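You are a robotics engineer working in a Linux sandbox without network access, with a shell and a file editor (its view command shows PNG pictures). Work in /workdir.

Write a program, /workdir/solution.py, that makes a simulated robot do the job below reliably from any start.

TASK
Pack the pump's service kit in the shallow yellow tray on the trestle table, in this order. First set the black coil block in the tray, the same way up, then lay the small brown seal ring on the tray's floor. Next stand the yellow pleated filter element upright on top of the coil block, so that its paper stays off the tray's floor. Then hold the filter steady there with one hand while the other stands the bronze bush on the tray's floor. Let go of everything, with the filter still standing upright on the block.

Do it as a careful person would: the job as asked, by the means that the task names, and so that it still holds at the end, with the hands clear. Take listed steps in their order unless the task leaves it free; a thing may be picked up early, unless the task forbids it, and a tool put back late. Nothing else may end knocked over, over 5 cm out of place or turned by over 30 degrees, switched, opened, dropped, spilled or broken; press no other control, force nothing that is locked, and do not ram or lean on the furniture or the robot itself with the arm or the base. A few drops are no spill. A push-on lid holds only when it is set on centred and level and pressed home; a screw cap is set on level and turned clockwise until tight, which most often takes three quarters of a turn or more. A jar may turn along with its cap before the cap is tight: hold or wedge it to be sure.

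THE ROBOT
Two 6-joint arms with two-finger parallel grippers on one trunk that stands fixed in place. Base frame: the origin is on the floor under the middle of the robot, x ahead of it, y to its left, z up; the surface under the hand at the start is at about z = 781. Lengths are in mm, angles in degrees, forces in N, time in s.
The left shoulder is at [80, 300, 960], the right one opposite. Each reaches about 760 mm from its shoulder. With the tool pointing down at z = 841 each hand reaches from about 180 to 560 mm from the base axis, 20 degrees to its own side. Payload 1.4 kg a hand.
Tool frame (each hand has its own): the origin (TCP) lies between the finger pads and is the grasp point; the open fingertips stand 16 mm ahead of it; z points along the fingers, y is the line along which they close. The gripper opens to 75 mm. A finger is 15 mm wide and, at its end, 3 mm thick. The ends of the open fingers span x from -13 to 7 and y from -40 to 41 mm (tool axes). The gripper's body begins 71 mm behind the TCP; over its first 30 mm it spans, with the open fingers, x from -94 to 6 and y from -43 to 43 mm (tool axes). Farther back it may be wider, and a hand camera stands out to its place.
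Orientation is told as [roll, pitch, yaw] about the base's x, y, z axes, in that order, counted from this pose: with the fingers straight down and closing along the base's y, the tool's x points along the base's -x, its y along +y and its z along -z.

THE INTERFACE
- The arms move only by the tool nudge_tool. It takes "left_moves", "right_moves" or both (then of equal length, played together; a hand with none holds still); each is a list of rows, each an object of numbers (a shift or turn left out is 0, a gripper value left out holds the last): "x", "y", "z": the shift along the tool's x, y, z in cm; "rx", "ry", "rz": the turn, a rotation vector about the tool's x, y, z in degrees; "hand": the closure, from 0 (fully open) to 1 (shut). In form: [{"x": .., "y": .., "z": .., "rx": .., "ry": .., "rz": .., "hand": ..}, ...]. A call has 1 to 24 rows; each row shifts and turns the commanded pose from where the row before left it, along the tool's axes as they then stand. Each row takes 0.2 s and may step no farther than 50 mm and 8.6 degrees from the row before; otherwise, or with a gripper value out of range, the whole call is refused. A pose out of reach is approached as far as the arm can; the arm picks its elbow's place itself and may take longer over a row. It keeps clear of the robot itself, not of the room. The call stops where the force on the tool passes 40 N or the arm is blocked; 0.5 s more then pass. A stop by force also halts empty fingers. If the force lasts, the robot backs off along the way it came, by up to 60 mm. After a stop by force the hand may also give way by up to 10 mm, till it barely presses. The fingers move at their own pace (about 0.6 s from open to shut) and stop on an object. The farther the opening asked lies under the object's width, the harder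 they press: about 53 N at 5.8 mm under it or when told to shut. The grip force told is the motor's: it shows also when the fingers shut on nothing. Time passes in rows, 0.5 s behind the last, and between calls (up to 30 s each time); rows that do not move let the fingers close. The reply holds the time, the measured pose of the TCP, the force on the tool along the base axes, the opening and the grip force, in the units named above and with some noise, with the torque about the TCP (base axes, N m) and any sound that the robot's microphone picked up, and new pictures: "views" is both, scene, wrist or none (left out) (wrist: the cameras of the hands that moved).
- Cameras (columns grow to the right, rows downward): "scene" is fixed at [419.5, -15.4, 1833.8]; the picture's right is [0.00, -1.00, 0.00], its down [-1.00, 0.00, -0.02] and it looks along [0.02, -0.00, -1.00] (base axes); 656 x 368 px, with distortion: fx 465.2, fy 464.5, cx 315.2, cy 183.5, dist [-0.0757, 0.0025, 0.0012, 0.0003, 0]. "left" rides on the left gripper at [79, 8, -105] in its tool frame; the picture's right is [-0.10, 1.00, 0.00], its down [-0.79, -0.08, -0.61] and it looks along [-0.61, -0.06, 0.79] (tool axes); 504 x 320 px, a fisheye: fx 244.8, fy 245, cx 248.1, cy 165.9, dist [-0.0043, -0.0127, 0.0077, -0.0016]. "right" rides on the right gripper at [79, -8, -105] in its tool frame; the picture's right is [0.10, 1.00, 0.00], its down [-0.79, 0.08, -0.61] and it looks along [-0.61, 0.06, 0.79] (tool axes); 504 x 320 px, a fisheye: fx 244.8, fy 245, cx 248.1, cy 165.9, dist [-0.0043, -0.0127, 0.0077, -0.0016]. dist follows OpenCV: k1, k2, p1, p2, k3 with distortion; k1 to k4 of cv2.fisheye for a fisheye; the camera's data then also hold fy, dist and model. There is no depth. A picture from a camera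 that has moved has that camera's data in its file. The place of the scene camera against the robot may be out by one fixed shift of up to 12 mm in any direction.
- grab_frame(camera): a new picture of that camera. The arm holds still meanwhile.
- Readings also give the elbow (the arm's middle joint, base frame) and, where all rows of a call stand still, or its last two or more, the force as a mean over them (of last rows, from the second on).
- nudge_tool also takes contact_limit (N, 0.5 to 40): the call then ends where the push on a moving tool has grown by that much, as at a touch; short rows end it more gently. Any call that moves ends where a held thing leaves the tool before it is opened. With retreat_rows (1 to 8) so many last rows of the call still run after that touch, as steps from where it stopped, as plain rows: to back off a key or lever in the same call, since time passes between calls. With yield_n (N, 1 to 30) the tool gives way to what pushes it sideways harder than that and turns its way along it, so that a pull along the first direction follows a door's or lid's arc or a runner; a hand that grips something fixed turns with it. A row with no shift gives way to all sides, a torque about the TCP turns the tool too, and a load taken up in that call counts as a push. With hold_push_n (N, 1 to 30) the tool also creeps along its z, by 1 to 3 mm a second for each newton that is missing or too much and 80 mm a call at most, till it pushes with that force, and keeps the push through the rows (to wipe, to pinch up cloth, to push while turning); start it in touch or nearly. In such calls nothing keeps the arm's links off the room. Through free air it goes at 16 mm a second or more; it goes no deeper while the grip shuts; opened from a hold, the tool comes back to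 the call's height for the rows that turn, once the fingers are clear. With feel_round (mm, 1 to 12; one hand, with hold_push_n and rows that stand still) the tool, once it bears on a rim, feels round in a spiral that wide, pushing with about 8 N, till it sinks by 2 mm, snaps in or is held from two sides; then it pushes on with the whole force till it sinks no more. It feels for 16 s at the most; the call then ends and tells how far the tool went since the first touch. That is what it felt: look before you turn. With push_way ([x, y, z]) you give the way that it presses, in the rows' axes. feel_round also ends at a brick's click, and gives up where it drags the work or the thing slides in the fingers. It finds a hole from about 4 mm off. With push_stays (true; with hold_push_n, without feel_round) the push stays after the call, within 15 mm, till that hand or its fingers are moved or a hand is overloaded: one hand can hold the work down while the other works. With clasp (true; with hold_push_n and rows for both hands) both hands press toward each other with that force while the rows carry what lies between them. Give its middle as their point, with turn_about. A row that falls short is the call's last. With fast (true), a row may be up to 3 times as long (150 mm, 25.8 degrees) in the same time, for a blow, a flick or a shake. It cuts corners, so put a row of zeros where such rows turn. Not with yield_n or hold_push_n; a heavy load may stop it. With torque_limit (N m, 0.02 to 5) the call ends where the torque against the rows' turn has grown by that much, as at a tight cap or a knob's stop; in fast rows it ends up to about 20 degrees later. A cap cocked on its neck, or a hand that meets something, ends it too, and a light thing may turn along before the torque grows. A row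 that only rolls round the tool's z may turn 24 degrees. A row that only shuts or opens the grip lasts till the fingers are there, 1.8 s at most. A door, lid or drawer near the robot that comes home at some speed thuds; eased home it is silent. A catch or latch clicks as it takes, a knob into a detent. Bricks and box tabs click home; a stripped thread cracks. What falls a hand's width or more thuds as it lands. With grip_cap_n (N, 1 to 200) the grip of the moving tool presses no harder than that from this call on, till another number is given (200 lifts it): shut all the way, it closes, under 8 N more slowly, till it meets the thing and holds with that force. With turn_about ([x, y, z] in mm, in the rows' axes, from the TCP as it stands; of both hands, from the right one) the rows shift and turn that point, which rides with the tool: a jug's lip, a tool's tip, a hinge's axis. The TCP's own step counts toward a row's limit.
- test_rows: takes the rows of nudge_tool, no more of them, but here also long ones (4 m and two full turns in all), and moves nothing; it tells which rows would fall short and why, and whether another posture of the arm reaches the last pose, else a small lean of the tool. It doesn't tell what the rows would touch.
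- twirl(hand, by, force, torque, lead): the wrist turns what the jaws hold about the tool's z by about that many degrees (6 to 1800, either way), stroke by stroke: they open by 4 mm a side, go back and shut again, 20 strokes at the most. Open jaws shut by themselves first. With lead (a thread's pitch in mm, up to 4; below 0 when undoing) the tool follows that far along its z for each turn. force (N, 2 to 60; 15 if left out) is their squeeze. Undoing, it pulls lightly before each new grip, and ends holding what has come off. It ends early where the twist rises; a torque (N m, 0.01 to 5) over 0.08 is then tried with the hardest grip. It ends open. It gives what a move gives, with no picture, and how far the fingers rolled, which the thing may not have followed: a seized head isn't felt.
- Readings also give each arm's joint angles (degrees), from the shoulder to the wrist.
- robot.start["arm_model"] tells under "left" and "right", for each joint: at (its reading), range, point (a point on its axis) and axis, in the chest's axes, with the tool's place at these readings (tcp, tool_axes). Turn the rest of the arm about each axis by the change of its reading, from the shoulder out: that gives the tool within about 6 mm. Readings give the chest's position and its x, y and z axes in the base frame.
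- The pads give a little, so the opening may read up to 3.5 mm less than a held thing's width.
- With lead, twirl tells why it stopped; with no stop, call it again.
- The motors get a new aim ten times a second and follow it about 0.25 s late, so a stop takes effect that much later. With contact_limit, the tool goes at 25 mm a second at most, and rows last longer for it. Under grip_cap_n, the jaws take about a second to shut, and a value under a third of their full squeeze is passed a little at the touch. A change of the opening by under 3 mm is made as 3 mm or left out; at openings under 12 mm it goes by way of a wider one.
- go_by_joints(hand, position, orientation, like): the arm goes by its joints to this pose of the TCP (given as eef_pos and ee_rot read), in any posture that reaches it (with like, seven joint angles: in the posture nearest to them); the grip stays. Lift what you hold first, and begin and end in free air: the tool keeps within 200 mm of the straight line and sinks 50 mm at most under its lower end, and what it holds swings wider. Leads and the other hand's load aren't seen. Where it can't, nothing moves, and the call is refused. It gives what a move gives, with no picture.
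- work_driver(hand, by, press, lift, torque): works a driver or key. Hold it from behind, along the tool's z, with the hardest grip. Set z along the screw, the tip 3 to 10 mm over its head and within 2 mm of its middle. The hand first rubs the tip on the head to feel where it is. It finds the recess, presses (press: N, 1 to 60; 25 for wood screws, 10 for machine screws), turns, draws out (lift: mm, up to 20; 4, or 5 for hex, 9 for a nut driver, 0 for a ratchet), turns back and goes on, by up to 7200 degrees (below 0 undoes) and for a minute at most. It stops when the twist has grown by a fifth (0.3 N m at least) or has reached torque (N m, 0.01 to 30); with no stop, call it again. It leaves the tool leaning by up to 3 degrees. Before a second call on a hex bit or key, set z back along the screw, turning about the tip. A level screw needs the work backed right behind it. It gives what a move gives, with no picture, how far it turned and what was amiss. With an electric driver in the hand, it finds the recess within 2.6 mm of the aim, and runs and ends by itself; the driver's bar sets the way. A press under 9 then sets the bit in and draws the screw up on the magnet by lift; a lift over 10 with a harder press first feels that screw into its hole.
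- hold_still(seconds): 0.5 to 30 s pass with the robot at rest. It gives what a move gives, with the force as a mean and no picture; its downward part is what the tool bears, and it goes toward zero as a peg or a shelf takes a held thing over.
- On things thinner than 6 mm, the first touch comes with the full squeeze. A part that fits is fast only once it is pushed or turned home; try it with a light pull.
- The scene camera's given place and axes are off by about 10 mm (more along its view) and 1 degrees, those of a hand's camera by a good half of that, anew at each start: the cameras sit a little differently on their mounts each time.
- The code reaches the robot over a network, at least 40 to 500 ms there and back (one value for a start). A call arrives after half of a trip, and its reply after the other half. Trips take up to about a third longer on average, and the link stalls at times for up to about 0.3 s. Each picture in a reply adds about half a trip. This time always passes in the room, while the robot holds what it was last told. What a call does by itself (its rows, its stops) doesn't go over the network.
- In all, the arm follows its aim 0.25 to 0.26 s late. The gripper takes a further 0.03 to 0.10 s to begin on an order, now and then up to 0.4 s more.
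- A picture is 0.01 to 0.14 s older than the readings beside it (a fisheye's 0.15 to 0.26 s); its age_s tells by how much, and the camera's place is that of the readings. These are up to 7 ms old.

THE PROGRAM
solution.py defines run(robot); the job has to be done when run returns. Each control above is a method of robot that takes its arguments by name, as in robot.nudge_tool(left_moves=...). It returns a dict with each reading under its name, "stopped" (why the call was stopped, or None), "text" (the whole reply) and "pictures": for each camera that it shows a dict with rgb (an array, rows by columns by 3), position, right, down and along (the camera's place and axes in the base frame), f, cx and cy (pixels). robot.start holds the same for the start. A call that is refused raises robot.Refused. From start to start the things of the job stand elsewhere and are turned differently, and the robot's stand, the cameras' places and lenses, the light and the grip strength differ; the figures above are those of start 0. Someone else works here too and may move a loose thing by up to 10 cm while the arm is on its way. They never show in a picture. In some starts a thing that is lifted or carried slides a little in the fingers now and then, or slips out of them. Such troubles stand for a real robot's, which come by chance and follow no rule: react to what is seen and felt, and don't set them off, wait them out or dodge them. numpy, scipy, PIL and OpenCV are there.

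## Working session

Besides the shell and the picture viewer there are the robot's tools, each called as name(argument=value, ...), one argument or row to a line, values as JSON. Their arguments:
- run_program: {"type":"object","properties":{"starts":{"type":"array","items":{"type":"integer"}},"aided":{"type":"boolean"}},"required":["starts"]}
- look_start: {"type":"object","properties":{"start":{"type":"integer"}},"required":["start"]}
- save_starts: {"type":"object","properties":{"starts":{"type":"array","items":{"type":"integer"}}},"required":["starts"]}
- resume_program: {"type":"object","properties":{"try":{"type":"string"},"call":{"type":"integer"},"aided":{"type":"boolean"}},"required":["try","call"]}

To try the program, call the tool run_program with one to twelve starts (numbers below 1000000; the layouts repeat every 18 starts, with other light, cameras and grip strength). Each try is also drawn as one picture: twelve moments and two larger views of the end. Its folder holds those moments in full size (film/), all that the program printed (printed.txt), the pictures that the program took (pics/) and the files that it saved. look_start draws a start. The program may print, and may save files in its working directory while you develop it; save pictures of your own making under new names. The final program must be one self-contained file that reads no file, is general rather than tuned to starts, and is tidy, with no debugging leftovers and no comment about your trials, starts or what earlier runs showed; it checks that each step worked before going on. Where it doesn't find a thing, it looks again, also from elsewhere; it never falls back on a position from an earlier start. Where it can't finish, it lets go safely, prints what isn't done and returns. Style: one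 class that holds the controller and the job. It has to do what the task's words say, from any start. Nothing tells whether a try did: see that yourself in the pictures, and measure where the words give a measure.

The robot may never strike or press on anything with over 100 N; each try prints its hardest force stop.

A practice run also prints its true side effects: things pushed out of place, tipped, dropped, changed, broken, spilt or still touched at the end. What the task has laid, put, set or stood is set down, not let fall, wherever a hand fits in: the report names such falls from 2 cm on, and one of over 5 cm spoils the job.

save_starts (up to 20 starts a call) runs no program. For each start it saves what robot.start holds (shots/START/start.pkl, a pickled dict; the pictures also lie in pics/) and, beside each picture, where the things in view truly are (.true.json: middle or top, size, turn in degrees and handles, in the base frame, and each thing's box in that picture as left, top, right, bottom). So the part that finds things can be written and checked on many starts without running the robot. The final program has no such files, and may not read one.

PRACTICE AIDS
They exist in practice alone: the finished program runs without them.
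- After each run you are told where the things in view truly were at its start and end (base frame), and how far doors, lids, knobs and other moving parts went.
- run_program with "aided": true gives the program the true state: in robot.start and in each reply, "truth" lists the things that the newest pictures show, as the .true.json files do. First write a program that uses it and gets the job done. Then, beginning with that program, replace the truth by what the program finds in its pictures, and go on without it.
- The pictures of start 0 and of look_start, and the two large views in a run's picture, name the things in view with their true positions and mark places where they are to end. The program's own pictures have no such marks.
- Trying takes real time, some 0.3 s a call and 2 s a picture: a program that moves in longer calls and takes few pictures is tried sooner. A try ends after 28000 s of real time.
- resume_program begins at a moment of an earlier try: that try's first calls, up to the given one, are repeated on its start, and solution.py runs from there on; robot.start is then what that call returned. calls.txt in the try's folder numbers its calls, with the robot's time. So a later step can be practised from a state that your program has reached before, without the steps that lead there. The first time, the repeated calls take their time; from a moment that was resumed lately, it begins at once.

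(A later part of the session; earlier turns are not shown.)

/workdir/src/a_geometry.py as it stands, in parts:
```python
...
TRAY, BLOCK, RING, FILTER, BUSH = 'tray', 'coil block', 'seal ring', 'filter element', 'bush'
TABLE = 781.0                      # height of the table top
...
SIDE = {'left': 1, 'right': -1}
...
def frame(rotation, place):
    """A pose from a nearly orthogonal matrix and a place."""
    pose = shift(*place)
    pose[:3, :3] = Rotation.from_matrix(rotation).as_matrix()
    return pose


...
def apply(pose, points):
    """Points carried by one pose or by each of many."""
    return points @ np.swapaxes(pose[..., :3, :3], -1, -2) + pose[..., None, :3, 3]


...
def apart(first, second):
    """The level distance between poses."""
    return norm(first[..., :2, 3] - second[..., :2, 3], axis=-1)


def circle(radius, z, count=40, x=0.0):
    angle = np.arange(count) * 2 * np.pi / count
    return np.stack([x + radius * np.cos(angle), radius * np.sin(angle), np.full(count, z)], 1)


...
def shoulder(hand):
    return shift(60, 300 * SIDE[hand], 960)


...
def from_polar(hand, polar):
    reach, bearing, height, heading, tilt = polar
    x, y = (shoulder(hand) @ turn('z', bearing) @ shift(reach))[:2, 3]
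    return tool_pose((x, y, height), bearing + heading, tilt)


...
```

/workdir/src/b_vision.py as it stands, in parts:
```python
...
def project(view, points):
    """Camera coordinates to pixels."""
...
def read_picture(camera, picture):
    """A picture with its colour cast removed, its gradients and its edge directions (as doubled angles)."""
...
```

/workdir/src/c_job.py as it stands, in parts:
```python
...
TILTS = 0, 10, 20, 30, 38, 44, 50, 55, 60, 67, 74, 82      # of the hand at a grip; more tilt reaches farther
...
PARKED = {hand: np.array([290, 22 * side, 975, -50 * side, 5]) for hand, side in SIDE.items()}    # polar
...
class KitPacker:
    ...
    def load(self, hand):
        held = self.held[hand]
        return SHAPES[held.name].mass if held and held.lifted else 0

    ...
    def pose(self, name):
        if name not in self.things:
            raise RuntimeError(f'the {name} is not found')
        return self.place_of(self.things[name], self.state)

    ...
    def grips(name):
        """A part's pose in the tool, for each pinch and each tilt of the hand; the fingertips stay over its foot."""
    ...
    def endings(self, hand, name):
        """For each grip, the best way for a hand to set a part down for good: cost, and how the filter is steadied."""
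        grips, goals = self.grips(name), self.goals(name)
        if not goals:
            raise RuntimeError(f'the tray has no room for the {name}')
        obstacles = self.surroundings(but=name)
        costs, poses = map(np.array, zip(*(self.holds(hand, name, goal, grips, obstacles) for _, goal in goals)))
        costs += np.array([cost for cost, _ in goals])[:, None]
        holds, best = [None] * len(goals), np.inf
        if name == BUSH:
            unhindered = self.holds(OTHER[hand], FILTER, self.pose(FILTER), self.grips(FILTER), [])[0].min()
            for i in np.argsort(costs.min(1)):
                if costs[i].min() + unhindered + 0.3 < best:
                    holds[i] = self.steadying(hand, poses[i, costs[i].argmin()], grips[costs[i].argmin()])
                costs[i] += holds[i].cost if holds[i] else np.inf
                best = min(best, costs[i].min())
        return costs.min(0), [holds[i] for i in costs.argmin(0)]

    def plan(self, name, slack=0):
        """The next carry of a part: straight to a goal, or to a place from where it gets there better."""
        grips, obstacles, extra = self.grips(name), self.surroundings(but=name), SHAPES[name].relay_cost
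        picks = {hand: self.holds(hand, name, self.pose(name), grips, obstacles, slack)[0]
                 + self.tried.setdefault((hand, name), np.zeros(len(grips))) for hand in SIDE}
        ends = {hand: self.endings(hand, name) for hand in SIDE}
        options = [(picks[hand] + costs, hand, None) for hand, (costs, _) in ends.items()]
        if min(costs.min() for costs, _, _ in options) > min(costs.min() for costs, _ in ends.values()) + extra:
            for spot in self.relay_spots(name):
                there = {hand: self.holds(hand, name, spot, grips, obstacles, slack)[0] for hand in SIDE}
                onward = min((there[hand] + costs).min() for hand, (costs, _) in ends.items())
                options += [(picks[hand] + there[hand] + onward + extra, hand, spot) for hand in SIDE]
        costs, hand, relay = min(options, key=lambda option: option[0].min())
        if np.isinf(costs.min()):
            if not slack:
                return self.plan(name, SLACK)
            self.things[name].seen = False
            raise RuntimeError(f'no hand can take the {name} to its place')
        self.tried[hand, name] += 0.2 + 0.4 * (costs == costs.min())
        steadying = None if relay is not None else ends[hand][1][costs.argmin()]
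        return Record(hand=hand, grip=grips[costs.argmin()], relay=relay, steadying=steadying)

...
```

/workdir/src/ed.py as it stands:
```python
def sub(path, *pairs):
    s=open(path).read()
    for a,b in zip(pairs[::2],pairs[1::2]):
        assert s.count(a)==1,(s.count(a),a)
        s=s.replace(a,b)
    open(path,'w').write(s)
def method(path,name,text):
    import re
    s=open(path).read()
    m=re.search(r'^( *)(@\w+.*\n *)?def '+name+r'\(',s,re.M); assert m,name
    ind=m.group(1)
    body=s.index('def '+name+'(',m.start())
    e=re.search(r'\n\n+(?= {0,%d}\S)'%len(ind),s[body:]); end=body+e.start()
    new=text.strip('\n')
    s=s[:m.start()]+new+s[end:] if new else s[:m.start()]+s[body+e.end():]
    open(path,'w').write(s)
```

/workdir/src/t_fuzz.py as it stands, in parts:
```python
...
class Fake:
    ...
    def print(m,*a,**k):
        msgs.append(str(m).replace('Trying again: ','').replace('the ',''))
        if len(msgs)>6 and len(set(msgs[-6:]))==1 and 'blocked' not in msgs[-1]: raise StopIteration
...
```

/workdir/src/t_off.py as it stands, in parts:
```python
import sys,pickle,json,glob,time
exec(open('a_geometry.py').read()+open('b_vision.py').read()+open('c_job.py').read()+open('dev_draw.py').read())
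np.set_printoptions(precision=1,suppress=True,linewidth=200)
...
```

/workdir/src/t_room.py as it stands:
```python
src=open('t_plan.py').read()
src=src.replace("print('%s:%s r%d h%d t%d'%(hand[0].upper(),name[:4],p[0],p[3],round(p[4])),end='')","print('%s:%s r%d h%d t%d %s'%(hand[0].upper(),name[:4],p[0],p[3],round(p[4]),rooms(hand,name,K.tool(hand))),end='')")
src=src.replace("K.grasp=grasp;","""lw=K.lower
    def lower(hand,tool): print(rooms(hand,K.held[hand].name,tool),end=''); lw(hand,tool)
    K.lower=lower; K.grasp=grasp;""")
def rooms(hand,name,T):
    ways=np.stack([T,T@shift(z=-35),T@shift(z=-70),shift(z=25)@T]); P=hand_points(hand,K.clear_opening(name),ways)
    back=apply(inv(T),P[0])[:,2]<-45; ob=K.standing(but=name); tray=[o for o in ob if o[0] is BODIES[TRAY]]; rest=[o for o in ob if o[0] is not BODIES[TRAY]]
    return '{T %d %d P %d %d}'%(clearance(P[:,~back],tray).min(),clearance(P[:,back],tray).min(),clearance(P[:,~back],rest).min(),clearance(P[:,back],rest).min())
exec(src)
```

View /workdir/runs/013_start111/film.png

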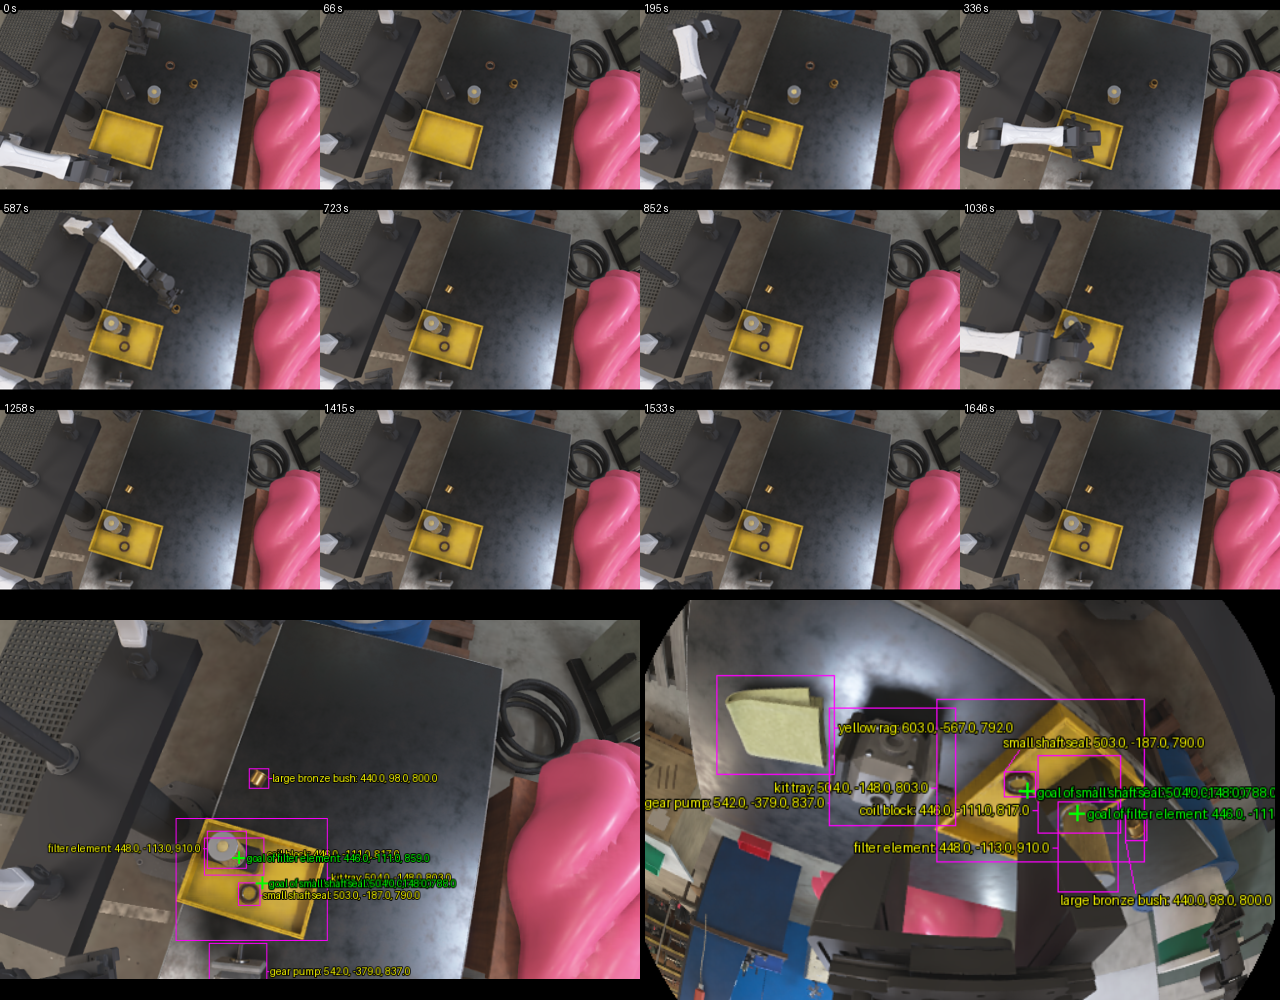

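```bash
cd /workdir/runs; ls | cut -c1-3 | uniq -c | tr '\n' ' '; echo; for r in *; do if [ -f $r/out.txt ]; then awk -v r=$r '/gripped at/{g=$0} /^GRASP/{n=$0} /TRUTH moved/{t=$0} /left the tool/ && /STOP/{print r, n; print "   ",g; print "   ",substr(t,1,120); print "   ",substr($0,1,95)}' $r/out.txt; fi; done; echo; grep -H -c "left the fingers\|not in the fingers" */printed.txt | grep -v ":0" | tr '\n' ' '; echo;  grep -h "left the fingers\|not in the fingers" */printed.txt | sort | uniq -c
```

```text
      2 002       4 003       4 004       1 005       4 006      12 007      12 008      12 009      12 010      12 011       8 012       6 013 
005_start7 GRASP left bush
      gripped at [667.8 -22.1 814.5  -0.2  50. ] TCP in part [-6.7  0.  34.1]
          TRUTH moved bush [670.0, 51.0, 799.0] -> [663.0, 53.0, 798.0] tilt 0
        #252 t576 l 10 rows [656.4  54.5 904.1] F [-6.   2.4 -1.1] op 5.2 0.1  STOP stopped in row 
006_start4 GRASP left filter element
      gripped at [632.7 -19.4 862.3   0.1  50. ] TCP in part [ 1.1  0.  80.6]
          TRUTH moved filter element [649.0, 89.0, 858.0] -> [659.0, 77.0, 841.0] tilt 0
        #156 t363 l 7 rows [660.1  83.6 972. ] F [-6.3  2.1 -1.8] op 39.4 0.0  STOP stopped in row 
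007_start21 GRASP left bush
      gripped at [699.7  -6.6 811.1  -0.1  54.8] TCP in part [-9.3  0.  30.2]
          TRUTH moved bush [764.0, 222.0, 816.0] -> [776.0, 231.0, 798.0] tilt 0
        #173 t422 l 15 rows [761.9 219.5 937.5] F [-0.6 -0.4  0. ] op 0.0 11.9  STOP stopped in row
007_start23 GRASP right filter element
      gripped at [702.3  42.  862.1   0.3  66.8] TCP in part [ 0.   0.  80.3]
          TRUTH moved filter element [580.0, 172.0, 855.0] -> [578.0, 175.0, 841.0] tilt 0
        #101 t284 r 7 rows [589.3 173.3 963. ] F [-5.2 -4.2 -1.3] op 41.9 0.1  STOP stopped in row 
007_start23 GRASP right filter element
      gripped at [700.6  42.4 858.9   0.1  66.4] TCP in part [-0.2 -0.  77.4]
          TRUTH moved filter element [577.0, 175.0, 859.0] -> [575.0, 183.0, 841.0] tilt 0
        #121 t333 r 7 rows [584.9 177.5 976.5] F [-0.3 -0.1  0.2] op 42.1 0.1  STOP stopped in row 
007_start23 GRASP left bush
      gripped at [428.8  -0.7 802.6  -0.1  30. ] TCP in part [-3.  0. 23.]
          TRUTH moved bush [494.0, 298.0, 821.0] -> [493.0, 304.0, 798.0] tilt 0
        #180 t484 l 6 rows [500.7 296.7 885.7] F [0.8 0.6 1. ] op 0.0 3.5  STOP stopped in row 5 (l
007_start26 GRASP left bush
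      gripped at [658.5  -9.6 813.1   0.3  49.5] TCP in part [-8.7 -0.  32.1]
          TRUTH moved bush [716.0, 190.0, 868.0] -> [490.0, 20.0, 798.0] tilt 0
        #169 t458 l 24 rows [490.2 -22.9 899.2] F [-1.8  1.4 -0.5] op 0.0 0.1  STOP stopped in row 
007_start34 GRASP left filter element
      gripped at [465.9 -14.6 861.9   0.5  38.1] TCP in part [ 3.1  0.  80.4]
          TRUTH moved filter element [502.0, 183.0, 859.0] -> [517.0, 178.0, 841.0] tilt 0
        #101 t255 l 7 rows [509.9 176.8 973.9] F [ 1.3  0.1 -2. ] op 28.3 0.2  STOP stopped in row 
008_start54 GRASP right coil block
      gripped at [508.5  35.7 819.7  36.8  30.2] TCP in part [ 0.3  0.  38.5]
          TRUTH moved coil block [463.0, -10.0, 834.0] -> [469.0, -4.0, 813.0] tilt 0
        #44 t119 r 6 rows [489.   13.7 963.1] F [ 0.1 -0.2 -2.5] op 0.0 36.3  STOP stopped in row 6
012_start102 GRASP left bush
      gripped at [536.8   9.3 931.   -0.2  30.3] TCP in part [ 0.6 -0.  80.8]
          TRUTH moved filter element [584.0, -217.0, 919.0] -> [584.0, -218.0, 911.0] tilt 2
        #220 t510 l 4 rows [575.8  58.5 799.6] F [-0.2 -0.   0.6] op 34.6 32.1 {'grip_cap_n': 35} S
012_start111 GRASP left bush
      gripped at [690.6  -6.4 816.1   0.2  55.5] TCP in part [-11.6  -0.   35.1]
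          TRUTH moved filter element [447.0, -112.0, 918.0] -> [446.0, -112.0, 910.0] tilt 1
        #195 t469 l 11 rows [758.2 219.  868.1] F [-3.5  0.2 -3. ] op 6.5 0.1  STOP stopped in row 
012_start218 GRASP left bush
      gripped at [636.5 -17.7 803.3  -0.1  44.2] TCP in part [-2.1  0.  22.9]
          TRUTH moved bush [670.0, 106.0, 817.0] -> [665.0, 93.0, 798.0] tilt 0
        #200 t444 l 9 rows [665.6 104.1 942. ] F [11.3 -4.   2.2] op 0.0 18.3  STOP stopped in row 
013_start111 GRASP left coil block
      gripped at [413.6 -30.2 818.2 -16.3  37.9] TCP in part [-1.4  0.  37.3]
    
        #38 t122 l 19 rows [468.1  61.4 924.4] F [ 1.6 -1.1 -0.6] op 0.0 44.2  STOP stopped in row 
013_start111 GRASP left bush
      gripped at [695.4  -6.5 819.3  -0.   55.4] TCP in part [-9.3  0.  38.3]
          TRUTH moved bush [742.0, 223.0, 885.0] -> [702.0, 62.0, 798.0] tilt 0
        #221 t529 l 21 rows [683.1  30.1 921.6] F [-7.5  3.4 -0.1] op 12.6 0.0  STOP stopped in row
013_start111 GRASP left bush
      gripped at [675.  -20.3 817.9  -0.2  49.7] TCP in part [-7.6 -0.  37.2]
          TRUTH moved bush [702.0, 61.0, 951.0] -> [653.0, 213.0, 801.0] tilt 98
        #252 t613 l 24 rows [630.6 209.3 992.8] F [-2.2  0.7 -1. ] op 0.0 46.4  STOP stopped in row
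013_start21 GRASP left bush
      gripped at [701.6  -6.7 808.2   0.3  53.7] TCP in part [-15.8  -0.1  27.5]
          TRUTH moved filter element [446.0, -111.0, 919.0] -> [453.0, -117.0, 911.0] tilt 2
        #191 t439 l 11 rows [765.7 216.3 872.3] F [13.6 -2.2 -0.5] op 6.8 0.0  STOP stopped in row 
013_start312 GRASP left filter element
      gripped at [716.8 -21.5 866.9  15.1  68. ] TCP in part [ 3.4  0.  85.6]
          TRUTH moved filter element [718.0, 33.0, 953.0] -> [655.0, -101.0, 841.0] tilt 0
        #114 t272 l 24 rows [ 598.1 -112.1 1012. ] F [-0.1  0.6 -1.4] op 35.9 0.1  STOP stopped in 
013_start39 GRASP left coil block
      gripped at [422.  -30.2 822.  -16.4  38.7] TCP in part [ 3.3 -0.  41.1]
          TRUTH moved tray [504.0, -148.0, 803.0] -> [515.0, -176.0, 803.0] tilt 0
        #44 t135 l 23 rows [ 476.   -51.9 1009. ] F [ 0.3 -0.9  0.9] op 0.0 37.9  STOP stopped in r

005_start7/printed.txt:1 006_start4/printed.txt:1 007_start21/printed.txt:1 007_start23/printed.txt:3 007_start26/printed.txt:1 007_start34/printed.txt:1 008_start54/printed.txt:1 009_start103/printed.txt:1 009_start105/printed.txt:1 009_start107/printed.txt:1 009_start111/printed.txt:1 010_start212/printed.txt:1 010_start213/printed.txt:1 010_start215/printed.txt:1 010_start216/printed.txt:2 010_start218/printed.txt:3 012_start111/printed.txt:1 012_start218/printed.txt:1 013_start111/printed.txt:3 013_start21/printed.txt:1 013_start312/printed.txt:1 013_start39/printed.txt:1 
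     13 Trying again: the bush has left the fingers.
      3 Trying again: the bush is not in the fingers.
      3 Trying again: the coil block has left the fingers.
      2 Trying again: the coil block is not in the fingers.
      5 Trying again: the filter element has left the fingers.
      1 Trying again: the filter element is not in the fingers.
      2 Trying again: the seal ring has left the fingers.
```

```bash
cd /workdir/runs; python - <<'P'
import glob,re,numpy as np
rows=[]
for f in sorted(glob.glob('*/out.txt')):
    L=open(f).read().split('\n'); cur=None; n=None
    for l in L:
        if l.startswith('GRASP'): n=l
        if 'gripped at' in l and n and 'bush' in n:
            v=[float(x) for x in re.findall(r'-?\d+\.?\d*',l)]; cur=[f[:-8],v,'ok']; rows.append(cur)
        if cur and 'STOP' in l and 'left the tool' in l and 'grip_cap' not in l: cur[2]='SLIP'; cur=None
        if cur and 'down at' in l: cur=None
for r in sorted(rows,key=lambda r:r[1][0]): print(r[0],int(r[0].split('start')[1])%18,'r%d t%d'%(r[1][0],r[1][4]),r[1][5],r[1][7],r[2])
P
```

```text
007_start23 5 r428 t30 -3.0 23.0 SLIP
007_start23 5 r430 t38 -1.8 23.0 ok
008_start49 13 r503 t30 -0.1 25.9 ok
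007_start27 9 r508 t20 -1.3 23.2 ok
007_start26 8 r515 t44 -0.7 26.0 ok
006_start0 0 r519 t30 -2.3 25.8 ok
013_start312 6 r525 t43 -5.3 21.8 ok
008_start47 11 r525 t44 -2.5 23.3 ok
006_start0 0 r526 t19 -1.8 26.7 ok
012_start312 6 r527 t44 -2.1 24.9 ok
006_start0 0 r529 t44 -1.7 26.2 ok
007_start24 6 r529 t44 -1.4 26.0 ok
007_start29 11 r530 t30 -0.8 24.6 ok
007_start34 16 r532 t30 0.1 26.2 ok
006_start0 0 r532 t20 -0.3 28.8 ok
008_start60 6 r532 t44 -1.9 24.7 ok
006_start0 0 r534 t30 -0.2 26.3 ok
007_start18 0 r534 t30 1.3 25.2 ok
006_start0 0 r537 t54 -9.9 30.8 ok
006_start0 0 r537 t38 -1.6 25.1 ok
006_start0 0 r539 t54 -7.4 33.4 ok
006_start0 0 r539 t55 -6.6 33.0 ok
006_start0 0 r539 t55 -7.5 33.1 ok
006_start0 0 r540 t20 -1.2 28.3 ok
012_start219 3 r552 t30 -2.0 25.4 ok
013_start39 3 r553 t30 -2.7 24.8 ok
007_start30 12 r557 t30 -0.6 25.2 ok
008_start51 15 r563 t30 -3.0 22.9 ok
013_start102 12 r567 t29 -5.9 23.3 ok
007_start19 1 r576 t38 -2.3 22.9 ok
006_start0 0 r577 t54 -8.6 32.2 ok
006_start0 0 r579 t55 -6.9 32.5 ok
007_start28 10 r581 t38 -3.4 23.9 ok
013_start111 3 r583 t30 -0.1 30.3 ok
008_start54 0 r584 t55 -10.0 37.4 ok
006_start0 0 r585 t54 -7.4 32.0 ok
007_start18 0 r589 t38 -1.9 25.2 ok
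007_start27 9 r598 t44 -1.3 23.4 ok
006_start7 7 r601 t29 -2.2 25.9 ok
012_start112 4 r618 t37 -4.8 23.2 ok
012_start212 14 r628 t44 -3.5 21.3 ok
006_start4 4 r629 t43 -4.3 24.5 ok
008_start40 4 r630 t38 -1.2 25.9 ok
007_start32 14 r632 t43 -4.7 23.4 ok
012_start218 2 r636 t44 -2.1 22.9 SLIP
006_start2 2 r638 t43 -3.9 24.0 ok
008_start56 2 r638 t43 -6.3 21.9 ok
008_start38 2 r639 t44 -1.6 25.6 ok
012_start218 2 r647 t44 0.1 24.7 ok
008_start53 17 r651 t50 -8.2 32.8 ok
012_start107 17 r658 t50 -0.4 27.2 ok
007_start26 8 r658 t49 -8.7 32.1 SLIP
008_start43 7 r660 t44 -2.6 24.5 ok
008_start62 8 r661 t49 -7.4 32.7 ok
005_start7 7 r667 t50 -6.7 34.1 SLIP
013_start111 3 r675 t49 -7.6 37.2 SLIP
013_start39 3 r688 t54 -15.3 29.2 ok
012_start111 3 r690 t55 -11.6 35.1 SLIP
012_start111 3 r691 t54 -12.1 21.5 ok
012_start219 3 r693 t54 -12.8 29.8 ok
013_start111 3 r695 t55 -9.3 38.3 SLIP
013_start219 3 r696 t55 -10.8 38.2 ok
008_start39 3 r696 t54 -10.9 35.9 ok
013_start21 3 r699 t54 -14.2 29.4 ok
007_start21 3 r699 t54 -9.3 30.2 SLIP
013_start21 3 r701 t53 -15.8 27.5 SLIP
```

```bash
cd /workdir/src; export PYTHONPATH=$PYTHONPATH:.; cp /tmp/a.txt /tmp/a_old.txt; cp /tmp/b.txt /tmp/b_old.txt; python - <<'P'
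from ed import *
sub('c_job.py',
"""        costs += np.array([cost for cost, _ in goals])[:, None]
""",
"""        costs += np.array([cost for cost, _ in goals])[:, None]
        costs[:, len(TILTS):] += 4       # a pinch near the top is too unsure to carry a part high over the tray
""")
P
export OMP_NUM_THREADS=1; time (python t_room.py 0 2 4 6 8 10 12 14 16 > /tmp/a.txt 2>&1 & python t_room.py 1 3 5 7 9 11 13 15 17 > /tmp/b.txt 2>&1; wait); f(){ cat $1 $2 | sed 's/{T 40 40 P 40 40}//g; s/^\[[0-9]*s\] //'; }; diff <(f /tmp/a_old.txt /tmp/b_old.txt) <(f /tmp/a.txt /tmp/b.txt)
```

```text
Still running in the background as job /tmp/bash_jobs.1000/391e1d9a548d (pid 8304).
```

```bash
cat /tmp/bash_jobs.1000/391e1d9a548d/stdout /tmp/bash_jobs.1000/391e1d9a548d/stderr; grep -o "\[[0-9]*s\]" /tmp/a.txt /tmp/b.txt | cut -d: -f2 | tr '\n' ' '
```

```text
1,8c1,18
< 3 OK   ['coil block is not in fingers.', 'blocked.', 'filter element is not in fingers.', 'bush is not in fingers.', 'blocked.', 'bush is not in fingers.'] (-5.9, 'right', 'coil block', ['set_down', 'lower', 'relax']) [96s]
< 12 OK   ['coil block is not in fingers.', 'seal ring is not in fingers.', 'seal ring is not in fingers.', 'seal ring is not in fingers.', 'filter element is not in fingers.', 'blocked.'] (-0.2, 'right', 'filter element', ['let_go']) [67s]
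< moved coil block [493. 161.] 21 OK   ['blocked.', 'blocked.', 'filter element is not in fingers.', 'blocked.'] (-4.0, 'right', 'tray', ['let_go', 'move']) [56s]
< moved bush [570. 164.] 33 OK   ['seal ring is not in fingers.', 'seal ring is not in fingers.', 'seal ring is not in fingers.', 'bush is not in fingers.', 'bush is not in fingers.'] (-0.0, 'right', 'filter element', ['clear_hand', 'let_go']) [79s]
< 14 OK   ['coil block is not in fingers.', 'blocked.', 'blocked.', 'blocked.', 'seal ring is not in fingers.', 'seal ring is not in fingers.', 'blocked.'] (0.0, 'right', 'filter element', ['let_go']) [93s]
< 0 OK   ['coil block is not in fingers.', 'blocked.', 'blocked.'] (-1.1, 'left', 'tray', ['let_go', 'move']) [33s]
< moved bush [723. 193.] 39 OK   ['seal ring is not in fingers.', 'seal ring is not in fingers.', 'bush is not in fingers.', 'bush is not in fingers.', 'blocked.', 'blocked.'] (-6.1, 'right', 'coil block', ['set_down', 'lower', 'relax']) [109s]
< moved bush [471. -29.] 45 OK   ['coil block is not in fingers.', 'coil block is not in fingers.', 'blocked.', 'blocked.', 'blocked.', 'bush is not in fingers.', 'blocked.'] (-0.1, 'right', 'filter element', ['let_go']) [136s]
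---
> 0 R:coil r498 h36 t20 {T 13 37 P 40 40} > r496 h-7 [-56.  38.] | L:seal r421 h0 t10  > r468 h0 RELAY | R:seal r544 h0 t44 {T 32 29 P 17 14} > r638 h15 [95. 15.] | R:filt r645 h0 t50  > r493 h0 [-59.  38.] | L:bush r583 h0 t30  > r500 h0 RELAY | R:bush r510 h0 t30 L:filt r710 h-29 t82 {T 40 37 P 40 40}{T 7 19 P 21 8} > r577 h0 [ 31. -55.] |  > r710 h-29 [-60.  38.] | The kit is packed.
> 2 R:coil r444 h38 t10 {T 14 40 P 40 40} > r419 h-1 [ 63. -38.] | L:seal r461 h45 t10 {T 40 40 P 34 24} > r429 h0 RELAY | R:seal r443 h0 t10 {T 40 40 P 40 36}{T 18 31 P 28 28} > r396 h75 [30. 40.] | R:filt r576 h0 t38  > r417 h0 [ 61. -38.] | R:filt r417 h30 t20 L:bush r634 h0 t44 {T 21 16 P 35 40} > r611 h0 [-59.  13.] |  > r417 h30 [ 60. -38.] | The kit is packed.
> 4 R:coil r534 h-21 t20 {T 14 37 P 40 40} > r387 h-12 [-56. -37.] | L:seal r387 h0 t20 {T 25 25 P 19 25} > r510 h-30 [-60.  40.] | L:filt r624 h0 t44 {T 34 40 P 40 40} > r581 h0 [-60. -39.] | R:filt r383 h0 t38 L:bush r623 h0 t44 {T 24 21 P 29 39} > r605 h-30 [61. 13.] |  > r383 h0 [-60. -38.] | The kit is packed.
> 6 R:coil r496 h-34 t20 {T 21 33 P 40 40}{T 13 37 P 40 40} > r348 h-4 [-56. -38.] | L:seal r360 h0 t30 {T 19 18 P 32 40} > r556 h-30 [-30.  40.] | L:filt r716 h14 t67 {T 40 40 P 40 38} > r617 h0 [-59. -39.] | R:filt r345 h14 t38 L:bush r528 h0 t44 {T 22 20 P 25 34} > r629 h-15 [61. 13.] |  > r345 h14 [-60. -38.] | The kit is packed.
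> 8 R:coil r514 h40 t20 {T 13 37 P 40 40} > r496 h-11 [ 64. -37.] | L:seal r387 h0 t10  > r483 h0 RELAY | R:seal r528 h0 t20 {T 40 30 P 40 40}{T 17 34 P 29 14} > r462 h60 [-0. 55.] | R:filt r719 h-30 t82 {T 40 18 P 40 40}{T 40 31 P 40 40} > r542 h-30 RELAY | R:filt r545 h0 t30 {T 36 40 P 40 40} > r493 h0 [ 61. -38.] | R:filt r492 h29 t30 L:bush r661 h0 t50 {T 17 16 P 15 37} > r604 h-15 [-59.  14.] |  > r492 h29 [ 60. -38.] | The kit is packed.
> 10 R:coil r536 h-51 t30 {T 40 36 P 40 40}{T 11 33 P 40 40} > r368 h-24 [-55. -36.] | L:seal r285 h-30 t20 {T 26 27 P 21 26} > r513 h-45 [-30.  40.] | L:filt r653 h0 t50 {T 36 40 P 40 40} > r557 h0 [-59. -38.] | R:filt r363 h0 t38 L:bush r579 h0 t38 {T 27 21 P 24 33} > r597 h-30 [62. 14.] |  > r363 h0 [-59. -38.] | The kit is packed.
> 12 R:coil r529 h-31 t20 {T 14 37 P 40 40} > r532 h-34 [ 63. -36.] | L:seal r460 h0 t10 {T 40 34 P 40 40} > r401 h0 RELAY | R:seal r527 h0 t20 {T 37 32 P 40 40}{T 29 34 P 19 18} > r530 h45 [-0. 40.] | L:filt r683 h0 t60 {T 40 40 P 40 36}{T 29 40 P 40 40} > r470 h-30 RELAY | R:filt r552 h0 t30  > r530 h0 [ 62. -37.] | R:filt r529 h44 t44 L:bush r567 h0 t30 {T 22 21 P 40 40} > r575 h15 [-87.  15.] |  > r529 h44 [ 60. -38.] | The kit is packed.
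> 14 R:coil r474 h-72 t20 {T 14 37 P 40 40} > r465 h-10 [ 64. -37.] | L:seal r289 h-45 t30 {T 15 12 P 38 40} > r570 h-30 [-0. 40.] | L:filt r634 h0 t60  > r673 h0 [ 61. -39.] | L:bush r635 h-15 t44 {T 8 28 P 40 40}R:filt r462 h29 t30 {T 19 16 P 30 40} > r537 h-45 [-95.  14.] |  > r462 h29 [ 60. -38.] | The kit is packed.
> 16 R:coil r490 h-12 t10 {T 14 40 P 40 40} > r283 h-24 [-57. -37.] | L:seal r418 h15 t10 {T 40 40 P 35 24}{T 22 21 P 25 22} > r461 h-30 [-60.  55.] | L:filt r461 h0 t38 {T 40 40 P 38 40} > r544 h0 [-59. -39.] | R:filt r281 h29 t44 L:bush r526 h0 t30 {T 32 24 P 28 28} > r564 h-15 [60. 14.] |  > r281 h29 [-60. -38.] | The kit is packed.
> 1 R:coil r541 h-61 t38 {T 11 28 P 40 40} > r573 h5 [ 66. -39.] | R:seal r486 h0 t30 {T 5 12 P 14 22} > r533 h-60 [30. 40.] | R:filt r648 h0 t50 {T 32 23 P 40 40} > r568 h0 [ 61. -38.] | R:filt r568 h44 t50 L:bush r573 h0 t38 {T 12 14 P 40 40} > r616 h-15 [-87.  38.] |  > r568 h44 [ 60. -38.] | The kit is packed.
> 3 L:coil r419 h-17 t38 {T 11 26 P 40 40} > r565 h45 [-57.  34.] | L:seal r549 h0 t30  > r438 h0 RELAY | R:seal r526 h0 t20 {T 40 30 P 40 30}{T 23 34 P 27 16} > r457 h-90 [ -0. -40.] | L:filt r559 h0 t38  > r562 h0 [-58.  36.] | L:bush r695 h0 t55  > r487 h0 RELAY | R:bush r571 h-15 t30 {T 40 31 P 40 40}L:filt r562 h-14 t55 {T 34 23 P 37 23} > r546 h0 [ 89. -15.] |  > r562 h-14 [-59.  38.] | The kit is packed.
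> 5 R:coil r532 h32 t30 {T 40 27 P 40 40}{T 11 32 P 40 40} > r548 h-12 [ 65. -37.] | R:seal r620 h0 t38 {T 13 14 P 38 40} > r421 h-30 [-60. -40.] | R:filt r705 h0 t67  > r544 h-15 [ 61. -38.] | R:filt r544 h44 t44 L:bush r429 h0 t30 {T 15 19 P 30 40} > r556 h45 [-94.  40.] |  > r544 h44 [ 60. -38.] | The kit is packed.
> 7 R:coil r489 h-36 t20 {T 13 37 P 40 40} > r513 h-11 [ 64. -37.] | L:seal r433 h0 t10 {T 40 40 P 40 32} > r401 h45 RELAY | R:seal r527 h0 t20 {T 23 34 P 23 17} > r474 h75 [-0. 40.] | R:filt r528 h15 t30 {T 28 40 P 40 40} > r510 h0 [ 61. -38.] | R:filt r510 h44 t44 L:bush r661 h0 t50 {T 19 14 P 14 40} > r582 h30 [-59.  13.] |  > r510 h44 [ 60. -38.] | The kit is packed.
> 9 L:coil r507 h-15 t38 {T 11 26 P 40 40} > r561 h50 [-58.  34.] | R:seal r563 h0 t30 {T 10 17 P 30 22} > r546 h45 [95. 55.] | L:filt r701 h0 t67 {T 38 40 P 40 40} > r558 h0 [-60.  37.] | R:bush r571 h-45 t38 {T 7 10 P 33 40}L:filt r557 h-29 t55 {T 11 7 P 36 31} > r523 h0 [ 96. -40.] |  > r557 h-29 [-60.  38.] | The kit is packed.
> 11 R:coil r560 h31 t30 {T 40 28 P 40 40}{T 11 33 P 40 40} > r480 h-19 [-55. -36.] | R:seal r586 h0 t44 {T 23 16 P 14 11} > r627 h-30 [88. 15.] | L:filt r593 h0 t55  > r638 h0 [-60. -39.] | R:filt r476 h59 t50 L:bush r527 h0 t44 {T 12 10 P 33 21} > r584 h-45 [-59.  40.] |  > r476 h59 [-60. -38.] | The kit is packed.
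> 13 R:coil r499 h-46 t20 {T 29 33 P 40 40}{T 14 37 P 40 40} > r526 h-7 [ 64. -38.] | L:seal r470 h0 t20 {T 34 35 P 40 40} > r481 h0 RELAY | R:seal r528 h0 t20 {T 34 28 P 40 40}{T 13 34 P 25 15} > r483 h60 [-0. 55.] | L:filt r676 h14 t67 {T 32 40 P 40 40} > r701 h0 [ 61. -39.] | R:filt r523 h44 t38 L:bush r497 h0 t30 {T 20 19 P 28 40} > r546 h-45 [-88.  39.] |  > r523 h44 [ 60. -38.] | The kit is packed.
> 15 R:coil r513 h-12 t20 {T 14 37 P 40 40} > r444 h-2 [ 64. -38.] | L:seal r455 h0 t10 {T 40 40 P 40 39} > r483 h0 RELAY | R:seal r528 h0 t20 {T 28 34 P 18 18} > r421 h75 [30. 40.] | R:filt r660 h-14 t55  > r442 h0 [ 61. -38.] | R:filt r441 h29 t30 L:bush r563 h0 t30 {T 13 19 P 32 40} > r557 h-30 [-60.  54.] |  > r441 h29 [ 60. -38.] | The kit is packed.
> 17 R:coil r473 h85 t20 {T 13 37 P 40 40} > r513 h-6 [ 64. -38.] | L:seal r342 h0 t10 {T 40 40 P 40 36} > r401 h0 RELAY | R:seal r527 h0 t20 {T 13 33 P 25 14} > r498 h60 [30. 55.] | R:filt r618 h0 t44  > r510 h0 [ 61. -38.] | R:filt r509 h44 t50 L:bush r647 h0 t44 {T 22 19 P 40 40} > r634 h-15 [-59.  13.] |  > r509 h44 [ 60. -38.] | The kit is packed.

real	11m21.342s
user	19m54.653s
sys	0m33.340s
[31s] [64s] [73s] [80s] [79s] [120s] [69s] [75s] [90s] [42s] [66s] [43s] [72s] [82s] [53s] [81s] [75s] [53s] 
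```

```bash
cd /workdir/src; export PYTHONPATH=$PYTHONPATH:.; python - <<'P'
from ed import *
sub('c_job.py',
"""        costs[:, len(TILTS):] += 4       # a pinch near the top is too unsure to carry a part high over the tray
""","",
"""    def plan(self, name, slack=0):
""",
"""    def slip_risk(self, hand, name):
        \"\"\"For each grip, a price on taking the bush over the tray by its top edge, pinched at full stretch.\"\"\"
        stretched = name == BUSH and apart(self.pose(name), shoulder(hand)) > 640
        return 6 * stretched * (np.arange(len(self.grips(name))) >= len(TILTS))

    def plan(self, name, slack=0):
""",
"""[(picks[hand] + costs, hand, None) for hand, (costs, _) in ends.items()]""",
"""[(picks[hand] + costs + self.slip_risk(hand, name), hand, None) for hand, (costs, _) in ends.items()]""")
P
awk 'length>120' c_job.py
export OMP_NUM_THREADS=1; time (python t_room.py 0 3 8 > /tmp/a.txt 2>&1 & python t_room.py 7 17 1003 > /tmp/b.txt 2>&1; wait); f(){ cat $1 $2 | sed 's/{T 40 40 P 40 40}//g; s/^\[[0-9]*s\] //'; }; f /tmp/a.txt /tmp/b.txt; grep -n "bush\|look" ../runs/013_start21/out.txt | sed -n '/18[0-9]/p' | head -5;  awk '/GRASP left bush/{c++} c==1' ../runs/013_start21/out.txt | cut -c1-150 | head -40
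```

```text
0 R:coil r499 h36 t30 {T 40 28 P 40 40}{T 11 32 P 40 40} > r553 h1 [  5. -38.] | L:seal r421 h0 t10  > r483 h0 RELAY | R:seal r528 h0 t20 {T 8 17 P 16 22} > r440 h0 [-105.  -40.] | R:filt r645 h0 t50  > r549 h0 [  0. -38.] | R:filt r549 h29 t38 L:bush r575 h0 t55 {T 9 16 P 32 40} > r681 h0 [-87.  38.] |  > r549 h29 [ -0. -38.] | The kit is packed.
3 L:coil r419 h-17 t38 {T 11 26 P 40 40} > r565 h45 [-57.  34.] | L:seal r549 h0 t30  > r438 h0 RELAY | R:seal r526 h0 t20 {T 40 30 P 40 30}{T 23 34 P 27 16} > r457 h-90 [ -0. -40.] | L:filt r559 h0 t38  > r562 h0 [-58.  36.] | L:bush r695 h0 t55  > r487 h0 RELAY | R:bush r571 h-15 t30 {T 40 31 P 40 40}L:filt r562 h-14 t55 {T 34 23 P 37 23} > r546 h0 [ 89. -15.] |  > r562 h-14 [-59.  38.] | The kit is packed.
8 R:coil r514 h40 t20 {T 13 37 P 40 40} > r496 h-11 [ 64. -37.] | L:seal r387 h0 t10  > r483 h0 RELAY | R:seal r528 h0 t20 {T 40 30 P 40 40}{T 17 34 P 29 14} > r462 h60 [-0. 55.] | R:filt r719 h-30 t82 {T 40 18 P 40 40} > r489 h-30 [ 61. -38.] | R:filt r492 h29 t30 L:bush r661 h0 t50 {T 17 16 P 15 37} > r604 h-15 [-59.  14.] |  > r492 h29 [ 60. -38.] | The kit is packed.
7 R:coil r489 h-36 t20 {T 13 37 P 40 40} > r513 h-11 [ 64. -37.] | L:seal r433 h0 t10 {T 40 40 P 40 32} > r401 h45 RELAY | R:seal r527 h0 t20 {T 23 34 P 23 17} > r474 h75 [-0. 40.] | R:filt r528 h15 t30 {T 28 40 P 40 40} > r510 h0 [ 61. -38.] | R:filt r510 h44 t44 L:bush r661 h0 t50 {T 19 14 P 14 40} > r582 h30 [-59.  13.] |  > r510 h44 [ 60. -38.] | The kit is packed.
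17 R:coil r473 h85 t20 {T 13 37 P 40 40} > r513 h-6 [ 64. -38.] | L:seal r342 h0 t10 {T 40 40 P 40 36} > r401 h0 RELAY | R:seal r527 h0 t20 {T 13 33 P 25 14} > r498 h60 [30. 55.] | R:filt r618 h0 t44  > r510 h0 [ 61. -38.] | R:filt r509 h44 t50 L:bush r647 h0 t44 {T 22 19 P 40 40} > r634 h-15 [-59.  13.] |  > r509 h44 [ 60. -38.] | The kit is packed.
1003 L:coil r419 h-17 t38 {T 11 26 P 40 40} > r565 h45 [-57.  34.] | L:seal r549 h0 t30  > r438 h0 RELAY | R:seal r526 h0 t20 {T 40 30 P 40 30}{T 23 34 P 27 16} > r457 h-90 [ -0. -40.] | L:filt r559 h0 t38  > r562 h0 [-58.  36.] | L:bush r710 h0 t60  > r487 h-15 RELAY | R:bush r571 h-15 t30 {T 40 31 P 40 40}L:filt r562 h-14 t55 {T 34 23 P 37 23} > r546 h0 [ 89. -15.] |  > r562 h-14 [-59.  38.] | The kit is packed.
390:    #181 look left want ['bush']: bush 0.57  (1.0s)
396:    #184 look left want ['bush']: bush 0.38  (1.5s)
GRASP left bush
    #175 t408 l 3 rows [324.3 414.4 974.8] F [-0.7 -0.2  0.1] op 51.4 0.0  
    #176 t413 l 24 rows [692.7 229.9 988.9] F [-5.1  1.  -0.7] op 51.4 0.2  
         miss [0.2 2.3 4.6] [-0.3 -0.4  0.2]
    #177 look left want []:   (0.2s)
    #178 t416 l 9 rows [690.9 225.9 869.2] F [0.3 0.1 1.9] op 51.4 0.2  
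         miss [-1.4 -0.6  0.3] [ 0.1  0.  -0.1]
    #179 look left want ['bush']: bush 0.53  (0.8s)
        bush [764.5 217.9 780.4]  err[ 2.5 -4.1 -0.3]
    #180 t419 l 8 rows [718.9 222.2 844.6] F [-10.7   1.5   1. ] op 51.4 0.0  
         miss [-2.1  0.3 -4.6] [0.1 0.3 0. ]
    #181 look left want ['bush']: bush 0.57  (1.0s)
        bush [775.4 215.1 780.6] NEW err[13.4 -6.9 -0.1]
    #182 t422 l 5 rows [732.  219.4 848.3] F [-10.2   1.7   1.5] op 51.4 0.1  
         miss [-0.   0.4 -0.4] [0.1 0.3 0.1]
    #183 t424 l 8 rows [750.9 215.7 833.3] F [-13.2   1.9   1.5] op 51.4 0.1  
         miss [-1.4 -0.7 -1.5] [-0.2  0.   0. ]
    #184 look left want ['bush']: bush 0.38  (1.5s)
        bush [772.5 216.1 780.7]  err[10.5 -5.9 -0. ]
    #185 t427 l 5 rows [745.1 218.8 820.1] F [12.3 -1.4 -2.9] op 51.4 0.0  
         miss [ -4.4   1.4 -14.8] [-0.1  1.5 -0.1]
    #186 t429 l 6 rows [748.8 218.  834.5] F [-1.3  0.1 -2.5] op 51.4 0.1  
         miss [-0.6  0.5 -0.5] [ 0.2  0.1 -0.1]
    #187 t431 l 10 rows [755.4 214.8 826.7] F [-11.6   1.6   1.2] op 51.4 0.1  
         miss [-2.1 -1.7 -2.8] [0.2 0.1 0.1]
    #188 t433 l 4 rows [757.8 217.3 829.7] F [-9.6  1.3  0.9] op 51.4 0.0  
         miss [0.4 0.8 0.2] [-0.3 -0.1  0.1]
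    #189 t434 l 3 rows [755.1 217.5 821.6] F [ 5.5 -0.9 -0.4] op 51.4 0.1  
    #190 t436 l 4 rows [752.5 217.8 818.3] F [ 1.2 -0.2 -0.5] op 34.9 33.0 {'grip_cap_n': 35} 
  gripped at [701.6  -6.7 808.2   0.3  53.7] TCP in part [-15.8  -0.1  27.5]
    #191 t439 l 11 rows [765.7 216.3 872.3] F [13.6 -2.2 -0.5] op 6.8 0.0  STOP stopped in row 10 (left hand): the held thing left the tool; the comma
PRINT Trying again: the bush is not in the fingers.
LET GO left
    #192 t441 l 3 rows [764.6 216.1 868.2] F [ 0.7  0.4 -0.1] op 52.4 0.1  
    #193 t444 l 10 rows [703.1 223.2 908.5] F [ 8.5 -0.9  0.1] op 52.4 0.0  
         miss [-2.6 -0.1 -4.2] [-0.   0.9  0. ]
    #194 look left want ['bush']: bush 0.72  (0.7s)
        bush [768.6 216.5 781.1] NEW err[ 5.6 -3.5  0.4]
    #195 t447 l 7 rows [702.5 223.1 983. ] F [-1.9  0.7 -3. ] op 52.4 0.0  
         miss [-0.9 -0.8 -1.5] [0.1 0.6 0.1]
real	2m46.093s
user	4m52.527s
sys	0m9.123s
```

```bash
cd /workdir/runs; python - <<'P'
import cv2,numpy as np,glob
fs=['013_start21/v179_left.jpg','013_start21/v181_left.jpg','013_start21/v184_left.jpg','012_start111/v184_left.jpg','012_start111/v186_left.jpg','012_start111/v189_left.jpg']
im=[cv2.imread(f) for f in fs]; print(im[0].shape)
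im=[cv2.resize(i,(630,400)) for i in im]
cv2.imwrite('/tmp/m.png',np.vstack([np.hstack(im[:3]),np.hstack(im[3:])]))
P
```

```text
(640, 1008, 3)
```

View /tmp/m.png

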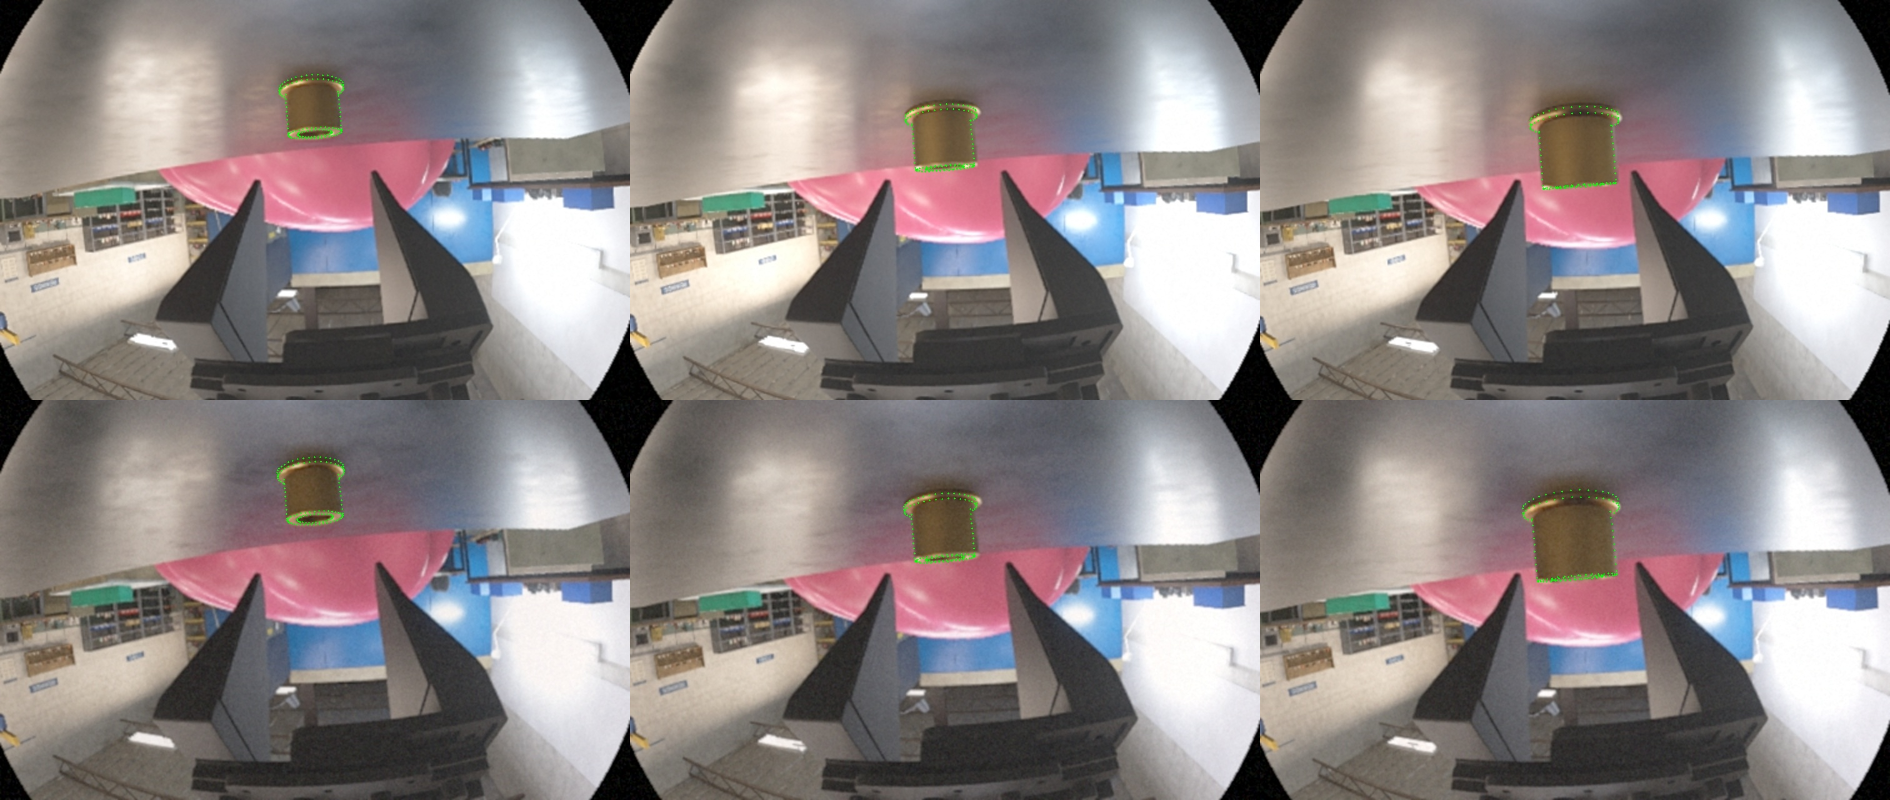

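```bash
cd /workdir/src; python - <<'P'
exec(open('a_geometry.py').read()+open('b_vision.py').read()+open('c_job.py').read())
import pickle
out=[]
for i in (3,9,14,0):
    s=pickle.load(open(f'../shots/{i}/start.pkl','rb')); p=s['pictures']['scene']; v=read_picture('scene',p)
    eye=frame(np.transpose([v.right,v.down,v.along]),v.position); im=np.ascontiguousarray(p['rgb'][...,::-1])
    for h in SIDE:
        for pol,c in ((PARKED[h],(0,0,255)),(np.array([400,10*SIDE[h],900,0,0]),(0,255,0))):
            T=from_polar(h,pol); q=project(v,apply(inv(eye),np.array([[T[0,3],T[1,3],TABLE]])))[0]; cv2.circle(im,tuple(int(x) for x in q),5,c,2); print(T[:2,3])
    out.append(im)
cv2.imwrite('/tmp/m.png',np.vstack([np.hstack(out[:2]),np.hstack(out[2:])]))
P
```

```text
[328.88331782 408.63591209]
[453.9231012  369.45927107]
[ 328.88331782 -408.63591209]
[ 453.9231012  -369.45927107]
[328.88331782 408.63591209]
[453.9231012  369.45927107]
[ 328.88331782 -408.63591209]
[ 453.9231012  -369.45927107]
[328.88331782 408.63591209]
[453.9231012  369.45927107]
[ 328.88331782 -408.63591209]
[ 453.9231012  -369.45927107]
[328.88331782 408.63591209]
[453.9231012  369.45927107]
[ 328.88331782 -408.63591209]
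[ 453.9231012  -369.45927107]
```

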